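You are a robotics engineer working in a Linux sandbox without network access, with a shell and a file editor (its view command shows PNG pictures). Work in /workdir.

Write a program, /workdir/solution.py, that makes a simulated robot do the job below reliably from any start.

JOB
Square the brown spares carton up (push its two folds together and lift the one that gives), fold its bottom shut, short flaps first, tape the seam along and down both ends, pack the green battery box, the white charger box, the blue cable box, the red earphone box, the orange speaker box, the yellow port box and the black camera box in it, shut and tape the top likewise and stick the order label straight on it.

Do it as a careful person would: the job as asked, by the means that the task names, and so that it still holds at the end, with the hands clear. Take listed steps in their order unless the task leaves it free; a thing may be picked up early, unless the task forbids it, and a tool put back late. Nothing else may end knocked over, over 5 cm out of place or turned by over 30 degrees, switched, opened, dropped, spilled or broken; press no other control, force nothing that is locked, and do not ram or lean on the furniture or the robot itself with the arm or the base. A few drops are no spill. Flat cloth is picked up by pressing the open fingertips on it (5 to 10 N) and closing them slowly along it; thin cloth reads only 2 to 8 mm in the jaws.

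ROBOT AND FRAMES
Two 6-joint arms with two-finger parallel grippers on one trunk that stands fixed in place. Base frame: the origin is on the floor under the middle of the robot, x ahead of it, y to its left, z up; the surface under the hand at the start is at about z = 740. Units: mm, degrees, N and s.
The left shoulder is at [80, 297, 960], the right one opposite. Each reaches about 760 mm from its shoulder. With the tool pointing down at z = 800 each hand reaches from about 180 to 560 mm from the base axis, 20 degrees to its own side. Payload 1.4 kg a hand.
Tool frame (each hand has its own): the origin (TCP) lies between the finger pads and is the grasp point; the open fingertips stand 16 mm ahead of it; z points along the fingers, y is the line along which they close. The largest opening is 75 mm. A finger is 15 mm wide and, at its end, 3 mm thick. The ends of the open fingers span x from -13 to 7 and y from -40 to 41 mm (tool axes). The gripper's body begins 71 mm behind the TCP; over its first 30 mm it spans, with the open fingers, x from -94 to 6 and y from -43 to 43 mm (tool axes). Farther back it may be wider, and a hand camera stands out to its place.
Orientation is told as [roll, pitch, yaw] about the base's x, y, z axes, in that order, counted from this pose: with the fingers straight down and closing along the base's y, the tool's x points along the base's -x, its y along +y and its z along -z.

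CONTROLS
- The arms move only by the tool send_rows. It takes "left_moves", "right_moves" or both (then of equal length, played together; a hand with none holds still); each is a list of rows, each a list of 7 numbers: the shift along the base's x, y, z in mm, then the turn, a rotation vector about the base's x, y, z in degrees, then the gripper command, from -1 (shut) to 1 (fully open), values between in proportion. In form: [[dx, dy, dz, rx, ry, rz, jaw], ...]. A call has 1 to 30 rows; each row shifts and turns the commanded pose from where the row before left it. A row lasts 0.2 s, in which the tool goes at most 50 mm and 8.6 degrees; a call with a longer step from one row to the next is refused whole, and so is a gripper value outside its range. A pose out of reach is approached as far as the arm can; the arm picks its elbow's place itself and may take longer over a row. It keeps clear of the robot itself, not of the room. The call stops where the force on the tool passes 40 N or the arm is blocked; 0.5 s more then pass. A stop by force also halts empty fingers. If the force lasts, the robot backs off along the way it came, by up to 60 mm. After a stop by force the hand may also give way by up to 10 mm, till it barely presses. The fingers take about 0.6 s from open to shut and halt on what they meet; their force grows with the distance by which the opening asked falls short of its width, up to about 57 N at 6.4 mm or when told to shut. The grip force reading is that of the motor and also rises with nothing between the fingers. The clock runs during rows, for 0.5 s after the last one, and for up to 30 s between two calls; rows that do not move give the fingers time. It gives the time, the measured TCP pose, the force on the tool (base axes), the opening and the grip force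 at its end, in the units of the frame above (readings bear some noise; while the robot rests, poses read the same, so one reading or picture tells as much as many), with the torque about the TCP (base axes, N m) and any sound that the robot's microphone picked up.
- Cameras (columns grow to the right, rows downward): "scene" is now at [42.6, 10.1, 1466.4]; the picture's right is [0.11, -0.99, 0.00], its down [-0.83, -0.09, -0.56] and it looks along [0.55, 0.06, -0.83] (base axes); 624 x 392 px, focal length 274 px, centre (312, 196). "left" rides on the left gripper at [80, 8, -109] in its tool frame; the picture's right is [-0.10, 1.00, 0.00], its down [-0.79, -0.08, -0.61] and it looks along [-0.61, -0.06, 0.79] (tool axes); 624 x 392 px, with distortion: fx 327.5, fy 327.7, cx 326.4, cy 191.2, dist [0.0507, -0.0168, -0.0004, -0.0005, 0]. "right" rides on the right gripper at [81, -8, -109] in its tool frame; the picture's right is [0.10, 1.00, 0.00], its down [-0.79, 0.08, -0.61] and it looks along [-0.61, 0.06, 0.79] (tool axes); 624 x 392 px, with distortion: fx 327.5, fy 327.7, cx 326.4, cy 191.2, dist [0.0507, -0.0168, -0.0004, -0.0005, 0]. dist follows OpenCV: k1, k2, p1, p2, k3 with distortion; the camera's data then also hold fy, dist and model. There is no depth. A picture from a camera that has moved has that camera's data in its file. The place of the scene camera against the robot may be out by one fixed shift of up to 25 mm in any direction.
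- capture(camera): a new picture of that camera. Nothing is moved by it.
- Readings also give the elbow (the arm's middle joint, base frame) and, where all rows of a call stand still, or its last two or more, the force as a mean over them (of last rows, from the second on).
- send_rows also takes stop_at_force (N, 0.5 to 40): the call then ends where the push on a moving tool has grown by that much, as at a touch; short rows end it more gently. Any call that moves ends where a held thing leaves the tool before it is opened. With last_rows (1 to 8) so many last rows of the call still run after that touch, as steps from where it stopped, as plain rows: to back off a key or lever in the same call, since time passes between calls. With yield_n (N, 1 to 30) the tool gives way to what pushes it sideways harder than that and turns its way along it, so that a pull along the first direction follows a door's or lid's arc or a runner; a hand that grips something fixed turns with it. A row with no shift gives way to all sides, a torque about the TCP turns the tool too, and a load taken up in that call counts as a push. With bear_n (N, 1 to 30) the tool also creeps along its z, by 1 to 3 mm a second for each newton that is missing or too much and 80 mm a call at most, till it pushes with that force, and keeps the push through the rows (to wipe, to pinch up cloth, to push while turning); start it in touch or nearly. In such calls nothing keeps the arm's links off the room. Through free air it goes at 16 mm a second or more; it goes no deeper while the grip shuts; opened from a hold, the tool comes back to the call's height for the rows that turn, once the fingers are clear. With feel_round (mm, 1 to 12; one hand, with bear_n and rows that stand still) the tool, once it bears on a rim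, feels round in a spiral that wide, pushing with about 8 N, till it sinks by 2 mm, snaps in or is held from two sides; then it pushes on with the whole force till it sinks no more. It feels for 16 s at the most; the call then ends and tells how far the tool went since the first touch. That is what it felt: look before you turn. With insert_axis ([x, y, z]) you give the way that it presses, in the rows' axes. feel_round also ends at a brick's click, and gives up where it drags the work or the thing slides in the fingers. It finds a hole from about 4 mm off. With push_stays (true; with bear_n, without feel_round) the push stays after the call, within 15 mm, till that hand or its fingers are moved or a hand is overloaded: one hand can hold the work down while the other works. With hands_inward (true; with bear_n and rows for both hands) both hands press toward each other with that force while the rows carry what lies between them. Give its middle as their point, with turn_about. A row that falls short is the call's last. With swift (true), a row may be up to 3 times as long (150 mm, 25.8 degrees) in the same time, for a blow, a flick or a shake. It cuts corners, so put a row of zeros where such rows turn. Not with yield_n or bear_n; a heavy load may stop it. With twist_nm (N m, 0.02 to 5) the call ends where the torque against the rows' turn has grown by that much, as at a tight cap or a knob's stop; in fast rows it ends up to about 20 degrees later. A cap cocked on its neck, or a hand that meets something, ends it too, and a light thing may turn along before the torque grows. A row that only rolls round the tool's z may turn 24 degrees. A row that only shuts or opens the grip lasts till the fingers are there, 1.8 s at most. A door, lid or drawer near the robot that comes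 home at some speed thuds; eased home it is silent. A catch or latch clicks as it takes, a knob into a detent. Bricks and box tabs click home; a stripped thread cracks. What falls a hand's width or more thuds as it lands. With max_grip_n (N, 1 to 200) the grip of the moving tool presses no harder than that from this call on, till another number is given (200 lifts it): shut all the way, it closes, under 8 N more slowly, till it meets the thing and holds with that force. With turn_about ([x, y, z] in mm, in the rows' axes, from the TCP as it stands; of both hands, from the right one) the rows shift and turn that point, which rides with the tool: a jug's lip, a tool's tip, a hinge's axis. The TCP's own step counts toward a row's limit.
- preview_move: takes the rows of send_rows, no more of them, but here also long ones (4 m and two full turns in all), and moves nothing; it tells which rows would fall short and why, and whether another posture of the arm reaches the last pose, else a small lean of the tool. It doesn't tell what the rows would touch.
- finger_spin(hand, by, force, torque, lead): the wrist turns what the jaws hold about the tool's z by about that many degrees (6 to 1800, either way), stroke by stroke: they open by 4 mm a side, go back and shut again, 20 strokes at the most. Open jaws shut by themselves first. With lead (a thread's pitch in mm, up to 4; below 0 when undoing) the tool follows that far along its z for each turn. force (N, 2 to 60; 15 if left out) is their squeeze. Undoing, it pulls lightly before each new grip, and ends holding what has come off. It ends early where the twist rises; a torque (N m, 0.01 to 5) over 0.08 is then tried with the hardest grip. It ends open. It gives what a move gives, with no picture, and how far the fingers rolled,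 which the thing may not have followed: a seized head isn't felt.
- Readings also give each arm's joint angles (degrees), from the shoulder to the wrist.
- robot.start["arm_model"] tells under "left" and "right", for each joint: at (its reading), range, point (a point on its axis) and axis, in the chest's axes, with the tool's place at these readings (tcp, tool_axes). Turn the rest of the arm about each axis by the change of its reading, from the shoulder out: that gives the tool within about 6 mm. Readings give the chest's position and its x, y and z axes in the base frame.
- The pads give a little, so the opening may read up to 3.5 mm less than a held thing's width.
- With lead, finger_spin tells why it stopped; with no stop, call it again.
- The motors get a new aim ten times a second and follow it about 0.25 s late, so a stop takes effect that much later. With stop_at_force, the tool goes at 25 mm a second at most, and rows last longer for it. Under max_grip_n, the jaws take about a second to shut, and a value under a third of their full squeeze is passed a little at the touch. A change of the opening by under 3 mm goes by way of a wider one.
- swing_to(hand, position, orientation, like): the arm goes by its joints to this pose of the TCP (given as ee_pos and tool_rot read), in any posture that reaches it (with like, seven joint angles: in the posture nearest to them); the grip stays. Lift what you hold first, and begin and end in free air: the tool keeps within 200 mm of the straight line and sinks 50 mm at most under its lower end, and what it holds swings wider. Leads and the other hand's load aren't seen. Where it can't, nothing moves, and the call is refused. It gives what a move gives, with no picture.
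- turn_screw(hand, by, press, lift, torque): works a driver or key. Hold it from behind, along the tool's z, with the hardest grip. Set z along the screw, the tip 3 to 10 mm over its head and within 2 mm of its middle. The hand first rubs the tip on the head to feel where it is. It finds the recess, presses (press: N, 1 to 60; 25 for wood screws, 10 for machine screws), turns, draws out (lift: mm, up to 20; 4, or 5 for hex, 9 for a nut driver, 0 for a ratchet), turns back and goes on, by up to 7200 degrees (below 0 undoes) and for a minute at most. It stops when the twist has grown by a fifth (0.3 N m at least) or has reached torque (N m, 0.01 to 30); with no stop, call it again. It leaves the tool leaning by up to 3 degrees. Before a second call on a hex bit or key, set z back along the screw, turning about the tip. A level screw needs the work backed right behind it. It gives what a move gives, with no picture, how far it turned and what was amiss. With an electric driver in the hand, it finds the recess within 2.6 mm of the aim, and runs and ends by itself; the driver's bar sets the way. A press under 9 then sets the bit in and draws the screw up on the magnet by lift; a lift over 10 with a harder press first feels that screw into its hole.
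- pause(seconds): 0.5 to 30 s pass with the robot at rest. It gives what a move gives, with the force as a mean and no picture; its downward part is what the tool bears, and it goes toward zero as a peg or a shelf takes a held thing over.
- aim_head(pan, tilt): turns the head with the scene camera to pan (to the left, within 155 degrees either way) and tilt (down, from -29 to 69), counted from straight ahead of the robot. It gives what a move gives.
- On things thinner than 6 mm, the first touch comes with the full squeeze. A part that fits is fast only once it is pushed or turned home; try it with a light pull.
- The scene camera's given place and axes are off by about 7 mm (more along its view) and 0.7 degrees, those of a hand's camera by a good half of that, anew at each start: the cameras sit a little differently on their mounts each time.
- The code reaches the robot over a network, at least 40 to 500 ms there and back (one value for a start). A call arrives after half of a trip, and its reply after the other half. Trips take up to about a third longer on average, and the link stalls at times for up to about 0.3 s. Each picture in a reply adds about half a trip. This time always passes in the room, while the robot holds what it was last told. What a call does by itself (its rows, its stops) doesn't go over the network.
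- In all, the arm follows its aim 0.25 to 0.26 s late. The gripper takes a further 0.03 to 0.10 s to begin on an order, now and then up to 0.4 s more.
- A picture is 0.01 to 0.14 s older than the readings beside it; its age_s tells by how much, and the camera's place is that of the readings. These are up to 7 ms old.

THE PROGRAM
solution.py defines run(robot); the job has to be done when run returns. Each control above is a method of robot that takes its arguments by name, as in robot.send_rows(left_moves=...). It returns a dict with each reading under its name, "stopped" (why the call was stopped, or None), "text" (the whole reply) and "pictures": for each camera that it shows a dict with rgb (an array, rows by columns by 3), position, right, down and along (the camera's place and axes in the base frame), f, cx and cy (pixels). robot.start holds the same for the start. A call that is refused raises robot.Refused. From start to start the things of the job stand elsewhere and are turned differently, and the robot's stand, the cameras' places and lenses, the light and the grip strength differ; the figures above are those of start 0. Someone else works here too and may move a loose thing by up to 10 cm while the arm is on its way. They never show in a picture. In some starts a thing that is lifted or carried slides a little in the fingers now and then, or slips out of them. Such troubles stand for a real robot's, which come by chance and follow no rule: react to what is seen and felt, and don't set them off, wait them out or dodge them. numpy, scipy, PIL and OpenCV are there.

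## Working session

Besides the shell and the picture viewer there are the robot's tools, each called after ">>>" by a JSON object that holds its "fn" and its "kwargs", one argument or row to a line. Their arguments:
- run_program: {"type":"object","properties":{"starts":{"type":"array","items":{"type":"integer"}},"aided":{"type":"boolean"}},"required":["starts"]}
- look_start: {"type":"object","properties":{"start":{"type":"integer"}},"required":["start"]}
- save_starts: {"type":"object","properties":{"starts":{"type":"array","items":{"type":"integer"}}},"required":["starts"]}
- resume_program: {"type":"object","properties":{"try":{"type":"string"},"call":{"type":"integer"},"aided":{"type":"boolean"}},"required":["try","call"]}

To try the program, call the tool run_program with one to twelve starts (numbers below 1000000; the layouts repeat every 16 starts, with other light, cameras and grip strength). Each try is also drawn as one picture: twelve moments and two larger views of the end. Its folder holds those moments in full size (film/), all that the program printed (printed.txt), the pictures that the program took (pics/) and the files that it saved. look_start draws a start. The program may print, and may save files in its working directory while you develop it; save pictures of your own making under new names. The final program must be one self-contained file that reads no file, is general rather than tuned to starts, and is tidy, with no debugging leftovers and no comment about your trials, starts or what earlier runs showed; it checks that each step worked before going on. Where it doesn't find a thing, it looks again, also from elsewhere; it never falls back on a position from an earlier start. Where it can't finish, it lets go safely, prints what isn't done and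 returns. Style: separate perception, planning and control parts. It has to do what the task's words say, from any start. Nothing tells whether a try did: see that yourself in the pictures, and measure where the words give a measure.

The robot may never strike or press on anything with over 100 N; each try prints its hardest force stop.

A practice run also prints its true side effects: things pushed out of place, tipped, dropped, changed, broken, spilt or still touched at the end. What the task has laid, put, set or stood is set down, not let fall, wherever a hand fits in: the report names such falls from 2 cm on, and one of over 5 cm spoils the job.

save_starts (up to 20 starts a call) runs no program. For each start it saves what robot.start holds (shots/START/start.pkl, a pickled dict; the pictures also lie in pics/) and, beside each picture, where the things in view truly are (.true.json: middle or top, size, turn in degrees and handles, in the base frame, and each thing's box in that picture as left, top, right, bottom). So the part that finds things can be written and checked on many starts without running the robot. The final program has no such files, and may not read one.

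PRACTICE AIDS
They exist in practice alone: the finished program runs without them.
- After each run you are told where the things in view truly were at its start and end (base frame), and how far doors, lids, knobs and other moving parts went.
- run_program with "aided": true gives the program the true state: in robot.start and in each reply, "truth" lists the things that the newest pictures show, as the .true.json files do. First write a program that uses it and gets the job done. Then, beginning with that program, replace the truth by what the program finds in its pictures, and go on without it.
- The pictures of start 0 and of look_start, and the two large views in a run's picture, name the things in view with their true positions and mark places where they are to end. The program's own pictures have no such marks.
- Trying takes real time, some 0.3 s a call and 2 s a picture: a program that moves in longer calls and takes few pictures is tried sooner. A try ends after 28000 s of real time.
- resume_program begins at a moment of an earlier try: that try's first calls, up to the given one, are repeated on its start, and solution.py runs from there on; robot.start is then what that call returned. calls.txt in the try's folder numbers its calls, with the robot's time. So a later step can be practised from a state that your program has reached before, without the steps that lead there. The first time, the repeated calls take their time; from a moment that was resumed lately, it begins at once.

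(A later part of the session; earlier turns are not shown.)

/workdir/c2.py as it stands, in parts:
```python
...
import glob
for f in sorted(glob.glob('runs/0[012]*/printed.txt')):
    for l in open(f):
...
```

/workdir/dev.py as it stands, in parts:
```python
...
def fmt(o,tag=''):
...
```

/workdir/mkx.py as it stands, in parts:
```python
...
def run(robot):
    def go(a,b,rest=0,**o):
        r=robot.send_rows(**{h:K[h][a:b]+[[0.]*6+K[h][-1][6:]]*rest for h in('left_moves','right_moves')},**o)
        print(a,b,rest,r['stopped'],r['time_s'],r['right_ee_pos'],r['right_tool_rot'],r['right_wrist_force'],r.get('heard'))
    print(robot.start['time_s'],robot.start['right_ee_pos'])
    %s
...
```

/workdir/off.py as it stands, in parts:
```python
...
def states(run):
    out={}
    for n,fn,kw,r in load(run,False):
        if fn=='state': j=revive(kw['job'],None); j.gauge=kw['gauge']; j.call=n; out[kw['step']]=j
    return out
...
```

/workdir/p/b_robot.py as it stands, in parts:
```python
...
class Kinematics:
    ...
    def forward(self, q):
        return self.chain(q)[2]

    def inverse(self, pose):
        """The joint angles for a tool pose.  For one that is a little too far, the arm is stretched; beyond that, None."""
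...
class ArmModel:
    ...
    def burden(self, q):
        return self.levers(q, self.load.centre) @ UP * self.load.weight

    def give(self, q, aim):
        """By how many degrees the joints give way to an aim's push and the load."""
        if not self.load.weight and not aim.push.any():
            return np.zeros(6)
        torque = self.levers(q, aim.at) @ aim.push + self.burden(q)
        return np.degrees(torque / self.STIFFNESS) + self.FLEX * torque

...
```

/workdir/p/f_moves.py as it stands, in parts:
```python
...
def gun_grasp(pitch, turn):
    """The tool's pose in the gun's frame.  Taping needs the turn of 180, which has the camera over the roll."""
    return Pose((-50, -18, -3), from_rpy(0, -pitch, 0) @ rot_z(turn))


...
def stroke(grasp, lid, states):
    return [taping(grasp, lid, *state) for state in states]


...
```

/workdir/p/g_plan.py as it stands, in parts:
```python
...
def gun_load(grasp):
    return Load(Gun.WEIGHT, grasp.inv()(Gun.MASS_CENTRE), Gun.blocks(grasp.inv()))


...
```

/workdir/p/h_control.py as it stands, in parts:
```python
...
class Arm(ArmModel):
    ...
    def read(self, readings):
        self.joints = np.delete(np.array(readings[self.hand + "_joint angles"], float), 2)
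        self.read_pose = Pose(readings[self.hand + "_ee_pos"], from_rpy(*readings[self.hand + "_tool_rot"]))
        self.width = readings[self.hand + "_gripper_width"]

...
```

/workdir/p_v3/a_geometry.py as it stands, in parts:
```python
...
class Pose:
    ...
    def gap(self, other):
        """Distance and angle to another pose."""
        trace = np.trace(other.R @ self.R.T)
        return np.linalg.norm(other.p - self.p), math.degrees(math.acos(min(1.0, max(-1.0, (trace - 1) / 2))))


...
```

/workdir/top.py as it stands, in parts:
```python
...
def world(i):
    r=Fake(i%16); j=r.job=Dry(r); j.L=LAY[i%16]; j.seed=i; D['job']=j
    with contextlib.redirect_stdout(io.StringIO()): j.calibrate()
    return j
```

```bash
cd /workdir && sed -n 1,420p p/i_job.py
```

```text
# ======================================================================================================
# The job
# ======================================================================================================

class Worker:
    """The robot's plain skills: getting about, looking, and taking things up and putting them down."""

    HEAD_AIMS = ((-5, 58), (15, 55), (-25, 55))
    BOX_GRIP, FULL_GRIP = 30, 200

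    def __init__(self, robot):
        self.rig, self.world = Rig(robot), World()
        self.arms = self.rig.arms
        self.planner = Planner(self.world, self.arms)
        self.tints, self.scene_slip = {}, Pose()
        self.taken_from = {}

    # ---- getting about

    def travel(self, rest=0, **goals):
        """Bring hands to aims through free air: together if they can, or else in the order given."""
        balls = {hand: arm.balls(arm.wanted, arm.width) for hand, arm in self.arms.items()}
        paths = {}
        for hand, goal in goals.items():
            arm = self.arms[hand]
            if max(arm.aim.pose.gap(goal.pose)) > 0.5 or arm.aim.jaw != goal.jaw:
                paths[hand] = self.planner.route(hand, arm.wanted, goal, max(arm.width, goal.jaw), balls[OTHER[hand]])
                balls[hand] = arm.balls(paths[hand][-1], goal.jaw)
        for group in [paths] if len(paths) == 2 and self.planner.apart(paths) else [{hand: paths[hand]} for hand in paths]:
            self.rig.follow(group, {hand: goal.jaw for hand, goal in goals.items()}, rest)

    def go_alone(self, hand, goal):
        """Bring one hand to a halt at an aim, with the other at rest."""
        self.travel(3, **{OTHER[hand]: resting(OTHER[hand]), hand: goal})

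    def rest(self):
        self.travel(3, **{hand: resting(hand) for hand in HANDS})

    def withdraw(self):
        """Come to rest from wherever a step broke off."""
        hands = sorted(HANDS, key=lambda hand: len(self.arms[hand].load.blocks))
        for order in (hands, hands[::-1], hands):
            try:
                return self.draw_back(order)
            except Failed as trouble:
                print(f"While drawing back, {trouble}.")
        raise Failed("the hands cannot be drawn back")

    def draw_back(self, hands):
        """Ease off, get clear, lay down what is held where it came from, and rest."""
        for hand, arm in self.arms.items():
            if arm.load.blocks and arm.width < 5:
                arm.load = Load()
            if not arm.load.blocks and arm.aim.jaw < arm.width - 1:
                self.rig.jaws(hand, min(arm.width + 12, OPEN))
        with contextlib.suppress(Failed):
            self.rig.move(**{hand: Aim(arm.pose, arm.aim.jaw) for hand, arm in self.arms.items()})
        for hand in hands:
            arm, other = self.arms[hand], self.arms[OTHER[hand]]
            self.rig.move(speed=80, **{hand: self.planner.retreat(hand, arm.wanted, arm.aim.jaw, other.balls(other.wanted, other.width))})
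        for hand in sorted(hands, key=lambda hand: len(self.arms[hand].load.blocks)):
            if hand in self.rig.adrift:
                self.rig.anchor(hand)
            if self.arms[hand].load.blocks:
                self.put(hand, self.taken_from[hand])
            self.travel(3, **{hand: resting(hand)})
            self.rig.anchor(hand)

    # ---- looking

    def look(self, name):
        picture = self.rig.picture(name)
        if name in self.arms:
            arm = self.arms[name]
            camera = HandShot(picture, name, arm.mount, arm.lead, arm.width)
            camera.pose = camera.place(arm.errors)
        else:
            camera = Camera(picture)
            camera.pose = camera.pose @ self.scene_slip
        camera.tint = self.tints.get(name, camera.tint)
        return camera.without([part for hand, arm in self.arms.items() if hand != name for part in arm.kin.parts(arm.angles, arm.width)], 7)

    def look_from_rest(self):
        self.rest()
        return [self.look(name) for name in ("scene", *HANDS)]

    def look_closely(self, hand, target, distance):
        self.go_alone(hand, self.planner.view(hand, target, distance))
        return self.look(hand)

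    def look_round(self, hands=HANDS):
        """Pictures of the table, one by one as they are needed: by the head, and then from over each part of it."""
        self.rest()
        yield self.look("scene")
        for hand in hands:
            for x, y in ((-170, 330), (50, 330), (30, 60), (-200, 60)):
                yield self.look_closely(hand, self.world.table((x, y * SIDE[hand], 0)), 420)

    def calibrate(self):
        """Find the flat carton and the table, and by them the errors of the arms and the cameras."""
        world = self.world
        self.rest()
        self.scene_slip = Pose()
        for pan, tilt in self.HEAD_AIMS:
            self.rig.aim_head(pan, tilt)
            scene = self.look("scene")
            scene.tint = self.tints["scene"] = table_tint(scene)
            ground = find_flat_carton(scene)
            if ground is not None:
                break
        else:
            raise Failed("the flat carton is not to be seen")
        scene.tint = self.tints["scene"] = tint_round(scene, ground)
        world.carton, world.table = Carton.lying(ground, Carton.FLAT), find_table(scene, ground)
        world.board = find_board(scene, world.table)
        shots = {hand: [] for hand in HANDS}
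        for hand in HANDS:
            for view in self.planner.calibration_views(hand):
                self.go_alone(hand, view)
                shots[hand].append(self.look(hand))
            self.tints[hand] = card_tint(shots[hand], ground)
            for shot in shots[hand]:
                shot.tint = self.tints[hand]
        calibration = Calibration(scene, shots, ground, world.table)
        trace("calibration", [len(s) for s in shots.values()], calibration.quality, calibration)
        if calibration.quality < 0.75:
            raise Failed("the pictures of the carton do not agree")
        ground, world.table, place, errors = calibration.unpack(calibration.x)
        world.carton, self.scene_slip = Carton.lying(ground, Carton.FLAT), calibration.first[2].inv() @ place
        for hand, arm in self.arms.items():
            arm.correct(errors[hand])

    def seek(self, what, find, hands=HANDS):
        """What find makes of the first picture round the table in which it finds anything."""
        for camera in self.look_round(hands):
            found = find(camera)
            if found:
                return found
        raise Failed(f"{what} is not to be seen")

    def seek_gun(self):
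        near = self.world.table @ Pose((-100, -250, Gun.LYING))
        self.world.gun = self.seek("the tape gun", lambda camera: find_gun(
            [camera.without(self.world.carton.parts())], near, 260, range(-40, 131, 8)), HANDS[::-1])

    def seek_label(self):
        near, leaflet = self.world.table @ level(100, -300, Label.FEEDER_HIGH, -40), World.leaflet(self.world.board).corners
        self.world.feeder = self.seek("the label", lambda camera: find_label(camera.without([leaflet]), near, 160, range(-60, 61, 5)), ["right"])

    def seek_boxes(self, names):
        def find(camera):
            self.world.boxes.update(find_boxes(camera, self.world, [name for name in names if name not in self.world.boxes]))
            return all(name in self.world.boxes for name in names)
        try:
            self.seek("a box", find)
        finally:
            self.world.missed.clear()

    def box(self, name):
        """A box on the table, which is looked for if its place is not known."""
        if name not in self.world.boxes:
            self.seek_boxes([name])
        return self.world.boxes[name]

    def see_box(self, hand, expected, reach):
        """Note where a hand's camera shows a box that is expected before it.  Returns the box, or None."""
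        score, box = find_box(self.look(hand), expected, reach)
        trace("box", (score, box))
        self.world.boxes[box.name] = box
        if score < 0.4:
            del self.world.boxes[box.name]
            self.world.missed.append(expected)
        return self.world.boxes.get(box.name)

    def see_carton(self, *guesses):
        """Find the carton, which is much like one of the guesses.  Returns the pictures."""
        cameras, guesses = self.look_from_rest(), list(guesses or [self.world.carton])
        wider = [Carton(guess.pose.moved(0, 0, turn), corner, guess.flaps).on_table() for guess in guesses
                 for turn in (0, 45, -45, 90) for corner in (guess.corner, 50, 65, 118)[:4 if guess.flaps.max() < 60 else 1]]
        for first, tried, reach in ((0, guesses, 120), (0, wider, 200), (1, wider, 200), (2, wider, 200)):
            carton = find_carton(cameras[first:] + cameras[:first], tried, reach)
            if carton is not None:
                self.world.carton = carton
                return cameras
        raise Failed("the carton is not to be seen as it should be")

    def check_carton(self):
        """Make sure that the carton is still where it was last seen."""
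        if has_moved(self.look("scene"), self.world.carton):
            raise Failed("the carton has moved")

    # ---- taking and putting

    def take(self, hand, way, widths, load, grip):
        """Go down a way, grip a thing of one of the widths at its end, and lift it."""
        self.rig.move(speed=70, rest=2, **{hand: way[:-1]})
        trace("over", hand)
        self.arms[hand].trim()
        self.rig.move(speed=25, rest=1, **{hand: way[-1]})
        if np.abs(np.subtract(widths, self.rig.jaws(hand, 0.0, grip))).min() > 6:
            self.rig.jaws(hand, way[-1].jaw)
            raise Failed(f"the {hand} hand has missed its grasp")
        trace("took", hand, widths)
        self.arms[hand].load, self.taken_from[hand] = load, way
        self.rig.move(speed=90, **{hand: [way[-1].shifted(UP * 15).opened(0), way[0].opened(0)]})

    def put(self, hand, way):
        """Carry what is held to the start of a way, set it down at its end, and come back open."""
        arm, shut = self.arms[hand], [aim.opened(0) for aim in way]
        self.travel(**{hand: shut[0]})
        self.rig.move(speed=100, **{hand: shut[1:-1]})
        for aside in ((0, 0, 0), (0, 12, 0), (0, -12, 0), (-10, 0, 0), (10, 0, 0), (0, 0, 0)):
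            if self.lower(hand, shut[-2].shifted(aside), shut[-1].shifted(aside)):
                break
        else:
            self.rig.move(speed=40, **{hand: arm.aim.shifted(UP * (arm.miss[2] - 4))})
        trace("put", aside, hand)
        arm.load = Load()
        if arm.width < 10:
            raise Failed(f"the {hand} hand has lost what it held")
        self.rig.move(rest=3, **{hand: [arm.aim, arm.aim, arm.aim.opened(way[-1].jaw)]})
        self.rig.move(speed=40, **{hand: way[-2].shifted(aside)})
        self.rig.move(speed=100, **{hand: way[-3::-1]})

    def lower(self, hand, over, down):
        """Lower what is held.  Returns whether it gets down, and does not come to rest on something else."""
        arm = self.arms[hand]
        self.rig.move(speed=60, rest=2, **{hand: [over, down.shifted(UP * 8)]})
        trace("lowered", hand)
        if arm.miss[2] < 13:
            arm.trim()
        self.rig.move(speed=25, **{hand: down})
        return arm.miss[2] < 13

    def take_box(self, name, plan):
        """Take up a box as plan(box) tells.  Returns that plan, or None if there is none."""
        for _ in range(4):
            planned = self.box(name)
            chosen = plan(planned)
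            if chosen is None:
                return None
            hand, grasp, *_ = chosen
            self.go_alone(hand, reaching(planned, grasp)[0])
            box = self.see_box(hand, planned, 30)
            if box and max(box.pose.gap(planned.pose)) < 15:
                del self.world.boxes[name]
                self.take(hand, reaching(box, grasp), [box_width(box, grasp), *box.size], box_load(box, grasp), self.BOX_GRIP)
                return chosen
        raise Failed(f"the {name} box is never where it was seen")

    def take_gun(self, grasp):
        """Take up the gun with the right hand."""
        self.travel(3, right=reaching_gun(self.world.gun, grasp)[0])
        cameras = [self.look(name).without(self.world.carton.parts()) for name in ("scene", "right")]
        gun = find_gun(cameras, self.world.gun, 20, (-4, 0, 4))
        moved = gun is None or max(gun.gap(self.world.gun)) > 15
        self.world.gun = None
        if moved:
            raise Failed("the gun has moved")
        self.take("right", reaching_gun(gun, grasp), [Gun.HANDLE - 2], gun_load(grasp), self.FULL_GRIP)

    def put_gun(self, grasp, place):
        self.put("right", reaching_gun(place, grasp))
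        self.world.gun = place


class Job(Worker):
    """The steps of the job.  Each one checks its outcome, and can be begun again if it fails."""

    TRIES = 4

    def __init__(self, robot):
        super().__init__(robot)
        self.work = self.gun_home = self.gun_parking = None

    def steps(self):
        def closing(end):
            return [(f"fold the short flaps of the {end}", self.fold_short),
                    (f"turn the {end}'s seam to the gun", lambda: self.draw(self.work)), (f"shut and tape the {end}", self.tape)]
        return [("calibrate the arms and cameras", self.calibrate), ("find the things", self.survey), ("clear the place of work", self.clear),
                ("square the carton up", self.square), ("stand the carton bottom up", partial(self.stand, -1)), *closing("bottom"),
                ("stand the carton upright", partial(self.stand, 1)),
                ("draw the carton near", lambda: self.draw(self.planner.open_carton().lid)),
                *[(f"pack the {name} box", partial(self.pack, name)) for name in Planner.STOWAGE], *closing("top"),
                ("stick the label on", self.label), ("put the tape gun back", self.put_gun_back)]

    def run(self):
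        """Take the steps in their order.  If one cannot be done, all that is still done is to put the gun back."""
        undone = []
        for index, (name, step) in enumerate(self.steps()):
            if trace("step", self, index, name): continue
            if undone and step != self.put_gun_back:
                undone.append(name)
                continue
            try:
                self.attempt(step)
            except Exception as trouble:
                print(f"Stopped at step {index + 1}, as {trouble}.")
                undone.append(name)
        print(f"Not done: {'; '.join(undone)}." if undone else "The order is packed, taped and labelled.")

    def attempt(self, step):
        """Try a step until it works.  Whatever goes wrong, the hands let go safely and come to rest."""
        for done in range(self.TRIES):
            try:
                if done and self.work is not None:
                    self.take_stock()
                return step()
            except Exception as trouble:
                trace("failed", trouble)
                print(f"Drawing back, as {trouble}.")
                self.withdraw()
                if done + 1 == self.TRIES:
                    raise

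    def take_stock(self):
        """See where the carton and the gun have got to.  Long flaps that are not taped spring up."""
        carton = self.world.carton
        sprung = [carton.folded(90, 90, angle, angle) for angle in (25, 52) if carton.stands and carton.flaps[carton.upper][0] > 60]
        self.see_carton(carton, *sprung)
        self.seek_gun()

    # ---- getting ready

    def survey(self):
        self.rest()
        self.world.board = find_board(self.look("scene"), self.world.table)
        self.seek_gun()
        self.seek_label()
        self.seek_boxes(Box.SIZES)
        self.work, self.gun_home = self.planner.work_place(), self.world.gun
        self.gun_parking = self.planner.gun_parking(self.work)

    def zones(self):
        """The room on the table that has to stay clear of boxes."""
        zones = Planner.work_zones(self.work) + [Block(self.planner.open_carton().pose, (265, 200, 200))]
        zones += [Block(block.pose, block.size + 20) for block in Gun.blocks(self.gun_parking)]
        return zones + Planner.squaring_zones(self.planner.flat_place(), self.work)

    def clear(self):
        """Move each box that would be in the way, or could not be reached once the carton stands."""
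        for box in sorted(self.world.boxes.values(), key=lambda box: box.pose.p[0]):
            self.attempt(partial(self.clear_away, box.name))

    def clear_away(self, name):
        zones = self.zones()
        for _ in range(4):
            box, later = self.box(name), self.planner.foreseen(name, self.gun_parking)
            if Solids(zones).clearance(box.balls) > 0 and later.within_reach(box) or not self.shift(box, zones, later):
                return

    def shift(self, box, zones, later):
        """Put a box in a better place, or draw it nearer.  Returns whether there was any way to."""
        trace("shifting", box)
        chosen = self.take_box(box.name, lambda box: self.planner.restaging(box, zones, later))
        if chosen:
            hand, _, place, way = chosen
            self.put(hand, way)
        else:
            chosen = self.planner.slide(self.box(box.name))
            trace("slide", chosen and chosen[::2])
            if chosen is None:
                return False
            hand, on_top, place = chosen
            box = self.box(box.name)
            self.go_alone(hand, on_top(box.top, 0, 45))
            seen = self.see_box(hand, box, 30)
            if seen and np.linalg.norm(seen.top - box.top) < 25:
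                self.slide(hand, on_top, *slide_points(seen, place))
        self.rig.pause(0.5)
        self.see_box(hand, place, 120)
        return True

    def slide(self, hand, on_top, start, end, press=5.5, drag=1.0):
        """Draw a thing over the table with the fingertips."""
        self.rig.move(speed=40, rest=2, **{hand: on_top(start, 0, 12)})
        self.arms[hand].trim()
        self.rig.move(speed=40, **{hand: [on_top(start, force) for force in (1, 3, press, press)]})
        trace("pressed", hand)
        self.rig.move(speed=40, rest=1, **{hand: on_top(end).pushing(drag * unit(end - start) - press * UP)})
        trace("slid", hand)
        self.rig.move(speed=70, **{hand: [on_top(end, press / 2), on_top(end), on_top(end, 0, 45)]})

    # ---- squaring and turning the carton

    def make_room(self):
        """Draw the flat carton away from the gun, if it lies too close to it."""
        for _ in range(3):
            place = self.planner.flat_place()
            if self.world.carton.corner > 12 or place.gap(self.world.carton.ground)[0] < 1:
                return
            on_top, start, end = self.planner.carton_slide(place)
            self.go_alone("left", on_top(start, 0, 45))
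            self.slide("left", on_top, start, end, 8.0, 4.0)
            self.see_carton()

    def square(self, creased=False):
        """Raise the walls of the lying carton.  New card springs back, so unless it is creased it is held well past square for a while."""
        self.make_room()
        carton = self.world.carton
        (first, last, brace, cage), rating = self.planner.squaring(carton.ground)
        trace("squaring", brace.args, cage.args, carton.ground.inv()(first.p), rating)
        if rating < -3:
            raise Failed("the hands have no room at the carton's folds")
        if carton.corner < 60:
            self.push_folds(first, last, brace, cage)
            begin, top = 95, 135
        else:
            last, begin, top = first, carton.corner - 5, 142
            self.go_alone("right", cage(last, begin, 0, 0, 0, 45))
            self.rig.move(right=cage(last, begin))
        top, wait = (112, 2) if creased else (top, 20)
        self.rig.move(speed=60, right=[cage(last, corner, np.interp(corner, (95, 125), (3, 0)), np.interp(corner, (100, 140), (8, 4)))
                                       for corner in np.linspace(begin, top, 5)])
        trace("overbent", "right")
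        self.rig.pause(wait)
        corners = np.linspace(top, max(top - 50, 85), 6)[1:]
        self.rig.move(speed=60, right=[cage(last, corner, 0, max(3 - (top - corner) / 12, 0)) for corner in corners]
                      + [cage(last, corners[-1], 0, 0, 30, 50)])
        self.world.carton = Carton.lying(last @ first.inv() @ carton.ground, 90)
```

```bash
cd /workdir && sed -n 421,812p p/i_job.py
```

```text
        self.see_carton(*[Carton.lying(self.world.carton.ground, corner) for corner in (90, 65, 35, Carton.FLAT)])
        if abs(self.world.carton.corner - 92) > 9:
            raise Failed("the carton does not stay square")

    def push_folds(self, first, last, brace, cage):
        """Push the flat carton's folds together, and lift the one that gives until the walls stand."""
        def squeeze(*states, ground=first, high=0.0, rest=0):
            states = [(max(corner, begin), force) for corner, force in states]
            self.rig.move(speed=50, turn=20, rest=rest, left=[brace(ground, *state, 0, high) for state in states],
                          right=[cage(ground, *state, 0, 0, np.interp(state[0], (12, 30), (raised, 0))) for state in states])
            trace("squeezed", raised, *HANDS)
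        begin, raised = self.world.carton.corner, 3.5
        self.travel(2, left=brace(first, begin, 0, 8, 50), right=cage(first, begin, 0, 0, 12, 60))
        self.check_carton()
        self.rig.move(speed=80, left=brace(first, begin, 0, 7, 12), right=cage(first, begin, 0, 0, 12, 12))
        # The fold gives most easily to a push near its top.
        for correction in range(4):
            self.rig.move(speed=30, left=brace(first, begin, 0, 3), right=cage(first, begin, 0, 0, 12, raised))
            squeeze((2, 3), (2, 3), (2, 6), (2, 6), rest=2)
            too_high = raised + self.arms["right"].miss[2] - 4.2
            if abs(too_high) < 1.5 or begin > 8 or correction == 3:
                break
            self.rig.move(speed=50, left=[brace(first, begin, 2), brace(first, begin, 0, 3)],
                          right=[cage(first, begin, force, 0, gap, raised) for force, gap in ((2, 0), (0, 12))])
            raised = np.clip(raised - 0.8 * too_high, -1, 10)
        for hardest in (21, 25):
            breaking = [(6, 10), *[(12, force) for force in (12, 15, 18, 18, hardest, hardest, hardest, hardest)]]
            squeeze(*[state for state in breaking + list(RISING) if state[0] >= min(begin, 50)])
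            held_apart = (self.arms["left"].miss - self.arms["right"].miss) @ first.R[:, 1]
            if held_apart < -50 or max(np.linalg.norm(arm.miss) for arm in self.arms.values()) > 70:
                raise Failed("the fingers have slipped off the carton's folds")
            if held_apart < 33:
                break
        else:
            raise Failed("the carton's fold does not give")
        squeeze((60, 5))
        squeeze((60, 5), high=20)
        squeeze((70, 4), (80, 4), (95, 3.5), ground=last, high=20)
        held = cage(last, 95, 3, 8)
        self.rig.move(left=[self.arms["left"].aim, brace(last, 95, 0, 25, 40), brace(last, 95, 0, 130, 150)], right=held)

    def stand(self, up):
        """Turn the carton over between the fingertips until its top points up (1) or down (-1), and see that it is still square."""
        for _ in range(8):
            carton = self.world.carton
            sheared = up < 0 and abs(carton.corner - 90) > (6 if carton.stands else 15)
            if sheared and carton.stands:
                self.true_up()
            elif sheared:
                self.square(creased=True)
            elif carton.askew or carton.pose.R[2, 2] * up < 0.5:
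                self.turn_over()
            else:
                return
        raise Failed("the carton does not come to stand as it should")

    def turn_over(self):
        carton, (frames, pinches) = self.world.carton, self.planner.turning(self.work.p)
        self.carry(frames, pinches)
        held = frames[0][0].inv() @ carton.pose
        guesses = [carton.at(frames[-1][0] @ Pose(R=rot_y(more)) @ held).on_table() for more in (0, -90, 90)]
        self.world.carton = guesses[0]
        self.see_carton(*guesses[:2 if carton.flaps.max() < 60 else 3])

    def carry(self, frames, pinches, force=7.0):
        """Pinch the carton by two walls and take it through frames, for as long as it stays between the fingers."""
        def ways(*states):
            return {hand: [pinch(*state) for state in states] for hand, pinch in pinches.items()}

        def holding():
            return max(np.linalg.norm(arm.miss) for arm in self.arms.values()) < 22
        first, last = frames[0], frames[-1]
        self.travel(2, **{hand: way[0] for hand, way in ways((*first, 0, 35)).items()})
        self.check_carton()
        self.rig.move(speed=35, **ways((*first, 0, 8), (*first, 0, 2), (*first, 2), (*first, 4), (*first, force), (*first, force)))
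        trace("pinched", *HANDS)
        if not holding():
            raise Failed("the fingers have missed the carton's walls")
        for part in (frames[:-5], frames[-5:-3], frames[-3:]):
            self.rig.move(speed=80, turn=20, rest=2, **ways(*[(*frame, force) for frame in part]))
            trace("carried", *HANDS)
            if not holding():
                last = (part[-1][0].shifted(UP * max(0, *[arm.miss[2] for arm in self.arms.values()])), part[-1][1])
                break
        self.rig.move(speed=45, **ways((*last, 2), (*last, 0, 4), (*last, 0, 35)))

    def true_up(self):
        """Pull the standing carton square."""
        if self.world.carton.askew:
            self.draw(level(*self.work.p, -90))
        carton = self.world.carton
        self.lead_by_flaps(self.planner.truing(self.work.p))
        self.world.carton = Carton(level(*self.work.p[:2], carton.pose.p[2]) @ carton.across.inv() @ carton.pose, 90, carton.flaps)
        self.see_carton(self.world.carton, carton)

    def draw(self, place, slack=1.0):
        """Bring the carton's middle to a place and its seam along that place's x: by a long flap if they stand up, or else by its walls."""
        for _ in range(4):
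            carton = self.world.carton
            goal = Pose((*place.p[:2], carton.lid.p[2]), place.R)
            far, turn = carton.lid.gap(goal)
            if far < 22 * slack and turn < 7 * slack:
                return
            if carton.flaps[carton.upper][2:].max() < 15:
                self.lead_by_flaps(self.planner.drawing(goal))
            else:
                frames = swivelling(carton.across, goal.p, goal.yaw + 90)
                self.carry(frames, self.planner.pinches(frames, TO_SWIVEL))
            self.world.carton = carton.at(goal @ carton.lid.inv() @ carton.pose)
            self.see_carton(self.world.carton, carton)
        raise Failed("the carton does not come to its place")

    def lead_by_flaps(self, ways):
        """Grip a flap at the start of each hand's way and, if the jaws have caught it, lead it to the way's end."""
        def at(index, jaw, high=0.0):
            return {hand: way[index].opened(jaw).shifted(UP * high) for hand, way in ways.items()}
        self.travel(3, **{"right": resting("right"), **at(0, 50, 45)})
        self.rig.move(speed=80, **at(0, 50))
        self.rig.move(rest=3, grip=self.FULL_GRIP, **at(0, 0))
        caught = min(self.arms[hand].width for hand in ways) > 0.7
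        if caught:
            self.rig.move(speed=60, turn=20, rest=1, **ways)
        trace("flap", *ways)
        self.rig.move(rest=3, **at(-1 if caught else 0, 50))
        self.rig.move(**at(-1 if caught else 0, 50, 50))

    # ---- shutting and taping an end

    def fold_short(self):
        """Fold the short flaps in, well past shut, and hold them there so that they come to rest shut."""
        lid = self.world.carton.lid
        folds = self.planner.short_folds(lid)

        def ways(states):
            return {hand: [fold(lid, *state) for state in states] for hand, fold in folds.items()}
        self.travel(2, **{hand: way[0] for hand, way in ways(SHORT_FOLD).items()})
        self.check_carton()
        self.rig.move(speed=65, **ways(SHORT_FOLD))
        trace("overbent", *HANDS)
        self.rig.pause(12)
        self.rig.move(speed=100, **ways(SHORT_RELEASE))
        standing, self.world.carton = self.world.carton, self.world.carton.folded(90, 90, 0, 0)
        self.see_carton(self.world.carton, standing)
        if self.world.carton.flaps[standing.upper][:2].min() < 60:
            raise Failed("the short flaps do not stay down")

    def move_gun(self, place, suits=lambda gun: False):
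        """Lay the gun in a place, unless it suits as it lies."""
        for slack in (8, 14, 20, 20):
            self.seek_gun()
            far, turn = self.world.gun.gap(place)
            if far < slack and turn < 8 or suits(self.world.gun):
                return
            grasp, _ = self.planner.carry_grasp([self.world.gun, place])
            self.take_gun(grasp)
            self.put_gun(grasp, place)
        raise Failed("the gun does not come to lie in its place")

    def put_gun_back(self):
        if self.gun_home is not None:
            self.move_gun(self.gun_home)

    def fold_long(self, lid):
        """Fold both long flaps down, and leave the left hand holding them."""
        folds, begin = self.planner.long_folds(lid), np.clip(self.world.carton.flaps[self.world.carton.upper][2:].min() - 5, 0, 75)
        self.travel(2, **{hand: fold(lid, 0, 0, 40) for hand, fold in folds.items()})
        self.check_carton()
        self.rig.move(speed=60, **{hand: [fold(lid, begin / 2, 0, 20), fold(lid, begin, 0, 8)] for hand, fold in folds.items()})
        forces = dict.fromkeys(HANDS, 4.0)
        for angle in [angle for angle in (8, 20, 35, 50, 65, 80, 90, 90, 90) if angle > begin]:
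            self.rig.move(speed=50, **{hand: fold(lid, angle, forces[hand], 4) for hand, fold in folds.items()})
            trace("long", angle, *HANDS)
            if angle == 90 and max(arm.miss[2] for arm in self.arms.values()) < 10:
                break
            forces = {hand: np.clip(forces[hand] + 0.8 * arm.lacking(unit(arm.aim.push)), 2, 10) for hand, arm in self.arms.items()}
        else:
            raise Failed("the long flaps do not go down")
        self.world.carton = self.world.carton.folded(90, 90, 90, 90)
        straddle = partial(straddling, folds["left"].args[-1], lid)
        self.rig.move(speed=40, rest=2, left=[straddle(*state) for state in STRADDLE])
        off = self.arms["right"].aim.pushing((0, 0, 0))
        self.rig.move(speed=80, right=[off, off.shifted(lid.R @ (0, -60, 40))])
        trace("held", "left")

    def tape(self):
        if self.world.carton.flaps[self.world.carton.upper].min() > 80 and self.is_taped():
            return
        self.draw(self.work, slack=1.6 if self.planner.taping_ease(self.world.carton.lid) > -1 else 0.6)
        lid = self.world.carton.lid
        self.move_gun(self.gun_parking, lambda gun: max(gun.gap(self.gun_parking)) < 20 and self.planner.tape_grasp(lid, gun)[1] > 0)
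        grasp, _ = self.planner.tape_grasp(lid, self.world.gun)
        steady, _ = self.planner.steady(lid, grasp)
        trace("taping", self.planner.tape_grasp(lid, self.world.gun)[1], grasp.R[0, 2], self.planner.steady(lid, grasp)[1], steady.args[:2])
        self.fold_long(lid)
        self.take_gun(grasp)
        self.tape_far_end(grasp, lid)
        self.tape_seam(grasp, lid, steady)
        self.travel(left=resting("left"))
        self.put_gun(grasp, self.gun_parking)
        if not self.is_taped():
            raise Failed("the tape does not cover the seam and both ends")

    def is_taped(self):
        """Whether the tape shows along the seam and down both ends."""
        cameras, lid = self.see_carton(), self.world.carton.lid
        end = Carton.LONG / 2 + Carton.CARD
        self.go_alone("right", self.planner.view_from("right", lid((end, 0, -25)), 300, lid.R[:, 0], 53))
        lines = ((cameras, (-115, 0, 0), (115, 0, 0)), (cameras[:2], (-end, 0, -8), (-end, 0, -34)),
                 ([self.look("right")], (end, 0, -10), (end, 0, -34)))
        shares = [max(tape_share(camera, lid, *line) for camera in seen_by) for seen_by, *line in lines]
        trace("taped", shares)
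        return min(shares) > 0.84

    def tape_far_end(self, grasp, lid):
        """Stick the tape to the far wall, against the left hand's hold, and roll it up and over the edge."""
        hold, right, way = self.arms["left"].aim, self.arms["right"], partial(stroke, grasp, lid)

        def holding(*pushes):
            return [hold.pushing(hold.push + lid.R[:, 0] * push) for push in pushes]
        self.travel(right=way(TAPE_APPROACH)[0])
        self.rig.move(speed=60, right=way(TAPE_APPROACH))
        trace("stroke", lid, "near")
        self.rig.listen()
        self.rig.move(speed=35, rest=2, right=way(TAPE_STICK), left=holding(0, 1, 2, 3))
        trace("stroke", lid, "stuck")
        at_wall = right.point
        self.rig.move(speed=35, right=way(TAPE_UP[:1]))
        heard = self.rig.listen()
        if "rip" not in heard + self.roll(35, right=way(TAPE_UP[1:]), left=holding(3, 2, 1, 0)):
            raise Failed("the tape has not taken on the carton")
        trace("stroke", lid, "up")
        self.tape_over_edge(way, lambda: (at_wall - right.point) @ lid.R[:, 0])
        trace("stroke", lid, "over")
        for back in ((), TAPE_BACK):
            if "rip" in self.roll(35, right=way([*back, *TAPE_ON])) and np.linalg.norm(right.miss) < 40:
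                return
            trace("stroke", lid, "dry")
        raise Failed("the tape has not taken on the flaps")

    def tape_over_edge(self, way, beyond_wall):
        """Bring the roller over the far edge in small steps, and press it down by degrees once it is on the flaps.

        Pressed down too soon, it rolls back off their ends; but the tape tears if it is drawn far without pressure.
        """
        along, push = 124.0, 0.0
        for _ in range(16):
            self.roll(35, right=way([(along, 11 if push else 14 + 0.24 * (124 - along), 22, 0, -push)]))
            trace("edge", along, push, beyond_wall(), "right")
            if beyond_wall() < 24:
                along, push = max(along - 5, 75), push if beyond_wall() > 17 else 0.0
            elif push < 6:
                along, push = along - 2, push + 2
            else:
                return
        raise Failed("the gun does not get over the carton's edge")

    def tape_seam(self, grasp, lid, steady):
        """With the flaps held by the tape, take the left hand aside, and roll along the seam and on over the near end."""
        hold = self.arms["left"].aim
        aside = [hold.pushing(-UP * 3), hold.shifted(lid.R @ (-5, 0, 12)), hold.shifted(lid.R @ (-20, 80, 20)),
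                 steady().shifted(lid.R @ (-40, 40, 25)), steady().shifted(UP * 12)]
        trace("stroke", lid, "on")
        self.rig.move(speed=100, left=aside)
        self.rig.move(speed=40, left=[steady(2), steady(6), steady(10)])
        self.roll(60, right=stroke(grasp, self.as_felt(lid), TAPE_ALONG))
        trace("stroke", lid, "along")
        self.tape_near_end(grasp, self.as_felt(lid), steady)
        self.rig.move(speed=80, left=[steady(), *aside[:2:-1]])

    def as_felt(self, lid):
        """A lid at the height at which the gun's roller rests on it."""
        return lid.shifted(UP * np.clip(lid.inv()(self.arms["right"].point)[2] - Gun.ROLLER_RADIUS, -8, 3))

    def tape_near_end(self, grasp, lid, steady):
        """Feel for the lid's near edge with the roller, roll down the wall against the left hand's hold, and cut."""
        self.roll(30, right=stroke(grasp, lid, TAPE_OUT), left=steady(14))
        for _ in range(3):
            trace("stroke", lid, "out")
            if self.arms["right"].miss[2] < 8:
                break
            lid = lid @ Pose((-6, 0, -2))
            self.roll(30, right=stroke(grasp, lid, TAPE_OUT[-1:]))
        self.rig.move(speed=32, right=stroke(grasp, lid, TAPE_IN), left=[steady(14, -push) for push in (1, 2, 3)])
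        trace("stroke", lid, "down")
        for aim in stroke(grasp, lid, TAPE_CUT):
            if "snap" in self.rig.listen():
                break
            self.rig.move(turn=15, right=aim)
        self.rig.move(speed=50, right=stroke(grasp, lid, TAPE_LEAVE), left=steady(14))

    def roll(self, speed, **ways):
        """A move during which the tape has to stay whole.  Returns what is heard."""
        self.rig.move(speed=speed, **ways)
        heard = self.rig.listen()
        if "snap" in heard:
            raise Failed("the tape has torn")
        return heard

    # ---- packing and labelling

    def pack(self, name):
        """Put a box into the carton.  It is in once the jaws have held it all the way to its place there."""
        if name not in self.world.boxes and self.has_fallen_in(name):
            return
        for _ in range(6):
            chosen = self.take_box(name, self.planner.packing)
            if chosen or not (self.shift(self.box(name), [], self.planner) or self.unblock(self.box(name))):
                break
        if chosen is None:
            raise Failed(f"the {name} box cannot be taken as it lies")
        hand, _, place, way = chosen
        self.check_carton()
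        self.put(hand, way)
        self.world.packed[name] = place.at(self.world.carton.lid.inv() @ place.pose)
        trace("stowed", self.world.packed[name].pose.p, place)

    def has_fallen_in(self, name):
        """Look for a box that is lost, in the carton and on the table.  Returns whether it is in the carton."""
        lid = self.world.carton.lid
        expected = Box(name, lid.shifted(-UP * 80))
        self.go_alone("left", self.planner.view_from("left", expected.pose.p, 370, UP, 0))
        score, box = find_packed(self.look("left"), lid, expected, self.world.packed.values())
        trace("packed", (score, box), lid.inv()(box.pose.p))
        if score < 0.65:
            try:
                self.seek_boxes([name])
                return False
            except Failed:
                if score < 0.2:
                    raise
        self.world.packed[name] = box.at(lid.inv() @ box.pose)
        return True

    def unblock(self, box):
        """Move one of the boxes that lie in front of or beside a box.  Returns whether there was any way to."""
        zones = [self.planner.lane(box), Block(box.pose, box.size + 70)]
        others = [other for other in self.world.boxes.values() if other is not box and Solids(zones).clearance(other.balls) < 0]
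        return any(self.shift(other, zones, self.planner) for other in sorted(others, key=lambda other: other.pose.p[0]))

    def label(self):
        self.move_gun(self.gun_parking, lambda gun: self.planner.label_moves()[1] > 3)
        label = find_label(self.look_closely("right", self.world.feeder.p, 300), self.world.feeder, 110, range(-30, 31, 3))
        if label is None:
            raise Failed("the label is not on its feeder")
        self.world.feeder, carton = label, self.world.carton
        (spot, hold, dab), rating = self.planner.label_moves()
        trace("label", spot.p, hold.args, dab.args, rating)
        if rating < -3:
            raise Failed("the label cannot be brought to the carton")
        self.take_label(partial(hold, label))
        scene = self.look("scene")
        if has_moved(scene, carton):
            self.world.carton = find_carton([scene], [carton], 120) or carton
        place = self.world.carton.lid @ spot
        self.lay_label(partial(hold, place), partial(dab, place))
        self.press_label(partial(dab, place))
        stuck = next(filter(None, (find_label(camera, place, 40, range(-30, 31, 3)) for camera in self.see_carton())), None)
        if stuck is None or abs(wrap(stuck.yaw - self.world.carton.lid.yaw, 180)) > 8:
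            raise Failed("the label does not lie straight on the carton")

    def take_label(self, hold):
        approach, lift = ([hold(*state) for state in states] for states in (LABEL_APPROACH, LABEL_LIFT))
        self.travel(right=approach[0])
        self.rig.move(speed=80, right=approach[:2])
        self.rig.move(speed=30, rest=2, right=approach[2])
        self.arms["right"].trim()
        self.rig.move(speed=30, rest=1, right=approach[2:])
        trace("round label", "right")
        self.rig.move(rest=3, right=lift[:1])
        self.rig.move(speed=80, right=lift)

    def lay_label(self, hold, dab):
        """Lay the label's far end on the carton, pin it there with the left hand, and let the near end go."""
        laying, leaving = ([hold(*state) for state in states] for states in (LABEL_LAY, LABEL_LEAVE))
        self.travel(2, right=laying[0], left=dab(45, 60, 60))
        trace("label held", "right")
        self.rig.move(speed=40, right=laying)
        self.rig.move(speed=50, rest=2, left=[dab(42, 0, 22), dab(42, 0, 1), dab(42, 0, 0, 5)])
        self.rig.move(speed=40, rest=3, right=[leaving[0].opened(0), leaving[0]])
        self.rig.move(speed=30, right=leaving)
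        self.travel(right=resting("right"))

    def press_label(self, dab):
        last = (42, 0)
        for spot in LABEL_DABS:
            self.rig.move(speed=70, rest=1, left=[dab(*last), dab(*last, 12), dab(*spot, 12), dab(*spot), dab(*spot, 0, 5)])
            last = spot
        self.rig.move(speed=70, left=[dab(*last), dab(*last, 60)])


def run(robot):
    Job(robot).run()
```

```bash
cd /workdir && sed -n '/^class World/,$p' p/c_things.py && cat post.py && cat off.py | head -60 && cat w39.py | head -50
```

```text
class World:
    """What is known of the work place.  The table's frame is on its top, the board's under the middle of its foot.

    The boxes that are packed are placed in the frame of the carton's lid.  Those that are missed were not where they had been seen.
    """

    TABLE_SIZE = vec(650, 1000, 24)
    PLATE = span(Pose(), (-100, 166), (-400, 400), (775, 876))

    def __init__(self):
        self.table = self.board = self.gun = self.feeder = self.carton = None
        self.boxes, self.packed, self.missed = {}, {}, []

    @classmethod
    def top(cls, table):
        return Block(table.shifted(-UP * cls.TABLE_SIZE[2] / 2), cls.TABLE_SIZE)

    @classmethod
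    def tiles(cls, table):
        """The room in which boxes may lie on the table, in small parts."""
        xs, ys = (np.linspace(-size / 2, size / 2, 7) for size in cls.TABLE_SIZE[:2])
        return [span(table, x, y, (0, 35)).corners for x in zip(xs, xs[1:]) for y in zip(ys, ys[1:])]

    def on_table(self, points):
        """How far points keep from the table's edge."""
        return (self.TABLE_SIZE[:2] / 2 - np.abs(self.table.inv()(points)[..., :2])).min()

    @staticmethod
    def leaflet(board, high=300, deep=4):
        return span(board @ Pose(R=rot_y(36)), (0, deep), (-210, 210), (0, high))

    def room(self):
        """All that stands fast, but for the table: the robot's plate, post and shoulders, the walls and the cupboard."""
        blocks = [self.PLATE, span(Pose(), (-100, -28), (-37, 37), (860, 1500))]
        blocks += [span(Pose(Kinematics(hand).base), (-50, 48), (-50, 50), (-85, 55)) for hand in HANDS]
        if self.table is not None:
            blocks += [span(self.table, (-900, 900), (-900, -497), (-700, 1500)), span(self.table, (-150, 900), (520, 1500), (-700, 70)),
                       span(self.table, (-150, 900), (720, 1500), (0, 220)), self.leaflet(self.board)]
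        return blocks

    def obstacles(self, *but):
        """Everything that a hand has to keep clear of, but for the things named."""
        groups = {name: [box] for name, box in self.boxes.items()}
        groups["table"] = [span(Pose(), (0, 1200), (-900, 900), (0, TABLE))] if self.table is None else [self.top(self.table)]
        groups["gun"] = [] if self.gun is None else Gun.blocks(self.gun)
        groups["feeder"] = [] if self.feeder is None else [Label.feeder(self.feeder)]
        groups["carton"] = [] if self.carton is None else self.carton.panels()
        return self.room() + [block for name, blocks in groups.items() if name not in but for block in blocks]


# commanded clearance of the arms from the robot's post and each other in the near end of strokes: post.py 'glob'
import sys,glob
from off import *
POST=Solids([span(Pose(), (-100, -28), (-37, 37), (860, 1500))])
def one(run):
    C={};K={h:Kinematics(h) for h in HANDS};out=[];aa=[];stops=[];J={h:75 for h in HANDS}
    for n,fn,kw,r in load(run,False):
        if fn=='start': C={h:Pose(r[h+'_ee_pos'],from_rpy(*r[h+'_tool_rot'])) for h in HANDS}
        if fn=='swing_to': C[kw['hand']]=Pose(kw['position'],from_rpy(*kw['orientation']))
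        if fn!='send_rows': continue
        cl=[];ca=[]
        for k in range(max(len(kw.get(h+'_moves',[])) for h in HANDS)):
            for h in HANDS:
                if h+'_moves' in kw: row=kw[h+'_moves'][k]; C[h]=Pose(C[h].p+row[:3],from_rotvec(np.array(row[3:6]))@C[h].R); J[h]=(row[6]+1)*37.5
            kn=C['right'](-Kinematics.TCP)
            if kn[0]>150 or abs(kn[1])>150: continue
            Q={h:K[h].inverse(C[h]) for h in HANDS}
            if any(q is None for q in Q.values()): continue
            B={h:K[h].balls(Q[h],J[h]) for h in HANDS}; c=POST.clearance(B['right'])
            d=cdist(B['left'][:,:3],B['right'][:,:3])-B['left'][:,3:]-B['right'][:,3]; i,m=np.unravel_index(d.argmin(),d.shape)
            cl.append((c,n,k+1,fmt(kn),fmt(K['right'].chain(Q['right'])[0][3]))); ca.append((d.min(),n,k+1,i,m))
        if cl: out.append(min(cl)); aa.append(min(ca))
        for h in HANDS:
            if r['stopped'] or h+' hand out of reach' in r['text']:
                if "would meet" in r['text'] and cl:
                    k=int(r['text'].split('can: row ')[-1].split()[0])
                    if k>3: stops.append('STOP '+' '.join('%d #%d r%d %s %s'%c for c in cl+ca if c[2]==k))
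                C[h]=Pose(r[h+'_ee_pos'],from_rpy(*r[h+'_tool_rot']))
    return run,['%d #%d r%d k%s w%s'%o for o in sorted(out)[:1]],['%d #%d r%d L%d R%d'%o for o in sorted(aa)[:1]],stops[:2]
if __name__=='__main__':
    from multiprocessing import Pool
    R=[p.split('/')[1].replace('start','') for p in sorted(glob.glob('runs/'+sys.argv[1]))]
    for o in Pool(2).imap(one,R): print(*o)
# offline access to logged runs: cams(run) -> {call: Camera(.name,.truth)}, states(run) -> {step:(call,job)}
from plib import *
import plib
FIRST=0;LAST=99;SNAP={};SKIP=();LIMIT=1e9
_s=open('/workdir/dev.py').read().replace('def trace(','def trace_dev(').replace('Worker.look=look','')
exec(_s,plib.__dict__)
from plib import *
def cams(run):
    out={}
    for n,fn,kw,r in load(run):
        if fn=='capture': last=r
        elif fn=='camera':
            c=Camera(last['pictures'][kw['name']]); c.pose=thaw(kw['pose']); c.tint=kw['tint']; c.free=cv2.imdecode(kw['free'],0).astype(np.float32); c.name=kw['name']
            c.truth={t['name'].replace('brown spares ',''):t for t in last.get('truth') or []}; out[n]=c
    return out
def states(run):
    out={}
    for n,fn,kw,r in load(run,False):
        if fn=='state': j=revive(kw['job'],None); j.gauge=kw['gauge']; j.call=n; out[kw['step']]=j
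    return out
def wall(cam,lid,end,sc=3):
    Y,Z=np.meshgrid(np.arange(-95,95,1/sc)*end,np.arange(10,-115,-1/sc))
    im=sample(cam.rgb,cam.project(lid(np.dstack([np.full_like(Y,end*123.5),Y,Z])))); im=np.ascontiguousarray((255*(im/255)**.7).astype(np.uint8))
    for z in range(0,-105,-10): r=(10-z)*sc; cv2.line(im,(60*sc,r),(65*sc,r),(0,255,255),1); cv2.putText(im,str(-z),(50*sc,r+4),0,.4,(0,0,255),1)
    cv2.line(im,(95*sc,0),(95*sc,20),(0,255,255),1)
    return im
def lidview(cam,lid,sc=2):
    X,Y=np.meshgrid(np.arange(-140,140,1/sc),np.arange(95,-95,-1/sc))
    im=sample(cam.rgb,cam.project(lid(np.dstack([X,Y,0*X])))); return np.ascontiguousarray((255*(im/255)**.7).astype(np.uint8))
import sys
from off import *
g=gun_grasp(20,180); ld=gun_load(g)
for a in sys.argv[1:]:
    run,cs=a.split(':'); cs=list(map(int,cs.split(','))); S=states(run); j=S[7]; lid=j.world.carton.lid
    for n,fn,kw,r in load(run,False):
        if n in cs and fn=='send_rows':
            Q={h:np.delete(r[h+'_joint angles'],2) for h in HANDS}; B={h:j.arms[h].kin.balls(Q[h],r[h+'_gripper_width']) for h in HANDS}
            P=j.arms['right'].kin.forward(Q['right']); B['right']=np.vstack([B['right'],carried(P,ld.balls)])
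            d=cdist(B['left'][:,:3],B['right'][:,:3])-B['left'][:,3:]-B['right'][:,3]; i,k=np.unravel_index(d.argmin(),d.shape)
            print(run,n,len(kw['right_moves']),'roller',fmt((lid.inv()@P@g.inv())(Gun.ROLLER)),'qR',fmt(Q['right']),'qL',fmt(Q['left']),'arms %d L%d R%d'%(d.min(),i,k),'F',np.array(r['right_wrist_force']))
```

```bash
cd /workdir && sed -n '/^class Block/,/^def carried/p' p/a_geometry.py | head -90; cat > w41.py <<'E'
import sys,glob
from off import *
g=gun_grasp(20,180); ld=gun_load(g)
def one(run):
    S=states(run); out=[]
    for st in (7,19):
        if st not in S: continue
        j=S[st]; lid=j.world.carton.lid; a=j.arms['right']; a.load=ld
        aim=stroke(g,lid,TAPE_UP)[-1]; q=a.kin.inverse(aim.pose)
        if q is None: continue
        b=a.burden(q); s=a.kin.forward(q+a.give(q,aim)).gap(aim.pose)
        blk='blocked' in open('runs/'+run.replace('_','_start')+'/printed.txt').read()
        out.append((round(s[0]),round(s[1],1),run,st,fmt(lid.p),round(lid.yaw),np.round(b[3:],2).tolist(),'BLK' if blk else ''))
    return out
if __name__=='__main__':
    from multiprocessing import Pool
    R=[p.split('/')[1].replace('start','') for p in sorted(glob.glob('runs/07[0-4]_*'))]
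    O=sorted(sum(Pool(2).map(one,R),[]),reverse=True)
    for o in O[:16]: print(*o)
    print(len(O),[o[0] for o in O[16::6]])
E
OMP_NUM_THREADS=1 timeout 500 python3 w41.py
```

```text
class Block:
    """A cuboid round the origin of its pose."""

    def __init__(self, pose, size):
        self.pose, self.size = pose, np.asarray(size, float)

    @property
    def corners(self):
        return self.pose(CUBE * self.size / 2)

    @property
    def balls(self):
        """Points all over it, as balls of no size."""
        return np.c_[self.pose(LATTICE * self.size / 2), np.zeros(len(LATTICE))]


def span(frame, x, y, z):
    """The block that fills the given ranges of a frame."""
    low, high = np.array([x, y, z], float).T
    return Block(frame @ Pose((low + high) / 2), np.abs(high - low))


def carried(pose, balls):
51 9.8 074_98 19 [437,25,844] -31 [-0.93, -0.03, -0.19] 
51 9.8 072_82 19 [438,25,844] -30 [-0.92, -0.04, -0.19] 
51 9.8 070_66 19 [442,24,844] -31 [-0.93, -0.03, -0.19] 
50 9.9 071_71 7 [489,-22,928] -31 [-0.9, -0.07, -0.19] 
50 9.9 070_71 7 [489,-22,928] -31 [-0.9, -0.07, -0.19] 
50 9.8 074_98 7 [443,20,928] -30 [-0.92, -0.04, -0.19] 
50 9.8 074_104 19 [417,24,845] -28 [-0.92, -0.04, -0.19] 
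50 9.8 073_88 19 [421,25,844] -28 [-0.92, -0.04, -0.19] 
50 9.8 073_87 19 [484,-20,844] -32 [-0.91, -0.06, -0.19] 
50 9.8 072_82 7 [439,24,928] -29 [-0.92, -0.04, -0.19] 
50 9.8 072_74 19 [423,26,844] -28 [-0.92, -0.04, -0.19] 
50 9.8 072_72 19 [419,26,844] -28 [-0.92, -0.04, -0.19] 
50 9.8 070_66 7 [434,23,928] -30 [-0.92, -0.03, -0.19] 
50 9.7 073_86 19 [418,29,844] -28 [-0.92, -0.04, -0.19] 
50 9.7 070_70 19 [414,26,844] -28 [-0.92, -0.04, -0.19] 
49 9.8 074_104 7 [418,23,928] -27 [-0.92, -0.05, -0.19] 
97 [49, 49, 49, 48, 48, 48, 48, 47, 47, 47, 47, 46, 46, 36]
```

```bash
cd /workdir && grep -n -E "stroke|failed|edge|taping|held|work" runs/074_start107/trace.txt | head -24 | cut -c1-230; echo; grep -n -E "stroke|failed|edge|taping|held|work" runs/074_start98/trace.txt | head -9 | cut -c1-230; grep -i -E "side effect|lean|touch" runs/074_start107/printed.txt | head
```

```text
13:#34 80s work [420,18,740] -35 10
15:#34 80s == 2 clear the place of work (real 58 cpu 3)
72:#140 344s taping 13 0.34 12 (50 -32)
83:#152 368s held L(miss[3,-5,6] F[  0.4   0.  -12.9] w37.7)
87:#162 394s stroke near r[143,-3,-57] F[ 0.2 -0.2  1.2] l[-45,20,7] F[  0.4   0.2 -13.1]
88:#163 396s stroke stuck r[141,-1,-53] F[-5.5 -0.5  0.8] l[-45,20,7] F[  3.8   0.2 -13.4]
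91:#165 401s failed stopped in row 9 (right hand): the arm was blocked; the commanded pose is now the measured one
98:#187 442s taping 13 0.34 15 (50 -32)
105:#195 465s held L(miss[2,-9,6] F[  0.5   0.6 -13. ] w38.6)
109:#204 489s stroke near r[144,-4,-58] F[0.2 0.1 0.8] l[-43,16,7] F[  0.5   0.9 -13.5]
110:#205 491s stroke stuck r[141,0,-54] F[-5.5 -0.6  0.9] l[-44,17,6] F[  3.6   0.7 -13.5]
113:#207 496s failed stopped in row 9 (right hand): the arm was blocked; the commanded pose is now the measured one
120:#229 537s taping 14 0.34 15 (50 -32)
127:#237 559s held L(miss[2,-7,6] F[  0.7   0.4 -13.1] w38.1)
131:#246 584s stroke near r[145,-3,-57] F[0.1 0.  0.8] l[-45,16,6] F[  0.8   0.8 -13.6]
132:#247 586s stroke stuck r[141,-1,-54] F[-5.5 -0.6  0.8] l[-46,17,6] F[  3.9   0.6 -13.7]
135:#249 591s failed stopped in row 9 (right hand): the arm was blocked; the commanded pose is now the measured one
142:#271 631s taping 16 0.34 16 (50 -32)
149:#279 654s held L(miss[1,-6,5] F[  1.   -0.  -13.3] w38.0)
153:#288 679s stroke near r[142,-2,-59] F[ 0.  -1.2  2. ] l[-46,18,6] F[  1.3   0.6 -13.8]
154:#289 681s stroke stuck r[142,5,-49] F[-5.5 -0.9  0.7] l[-46,18,6] F[  4.4   0.5 -13.9]
157:#291 685s stroke up r[128,-3,9] F[ 0.  -0.3  0.8] l[-45,17,6] F[  1.2   0.6 -13.7]
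158:#292 687s edge 124 0.00 19 R(miss[-4,-4,-4] F[ 0.6  0.6 -0.3] w21.6)
159:#293 688s edge 119 0.00 27 R(miss[-6,-3,-6] F[0.3 0.2 0.2] w21.6)

13:#34 69s work [439,20,740] -29 11
15:#34 69s == 2 clear the place of work (real 53 cpu 3)
61:#116 252s taping 26 0.34 11 (38 -20)
72:#128 271s held L(miss[4,-4,7] F[  1.1  -0.2 -13.8] w38.1)
76:#138 295s stroke near r[142,-1,-59] F[ 0.1 -0.7  1.5] l[-45,20,6] F[  1.2   0.2 -13.8]
77:#139 297s stroke stuck r[136,1,-58] F[-5.3 -1.1  1.8] l[-46,20,6] F[  4.5   0.2 -14.1]
79:#141 301s stroke up r[127,-4,5] F[ 0.  -0.2  1.1] l[-45,20,7] F[  1.6   0.3 -14.3]
80:#142 302s edge 124 0.00 13 R(miss[-1,-1,-7] F[-0.4 -0.2  1.1] w21.7)
81:#143 303s edge 119 0.00 15 R(miss[2,-1,-4] F[-0.6 -0.2  0.9] w21.7)
```

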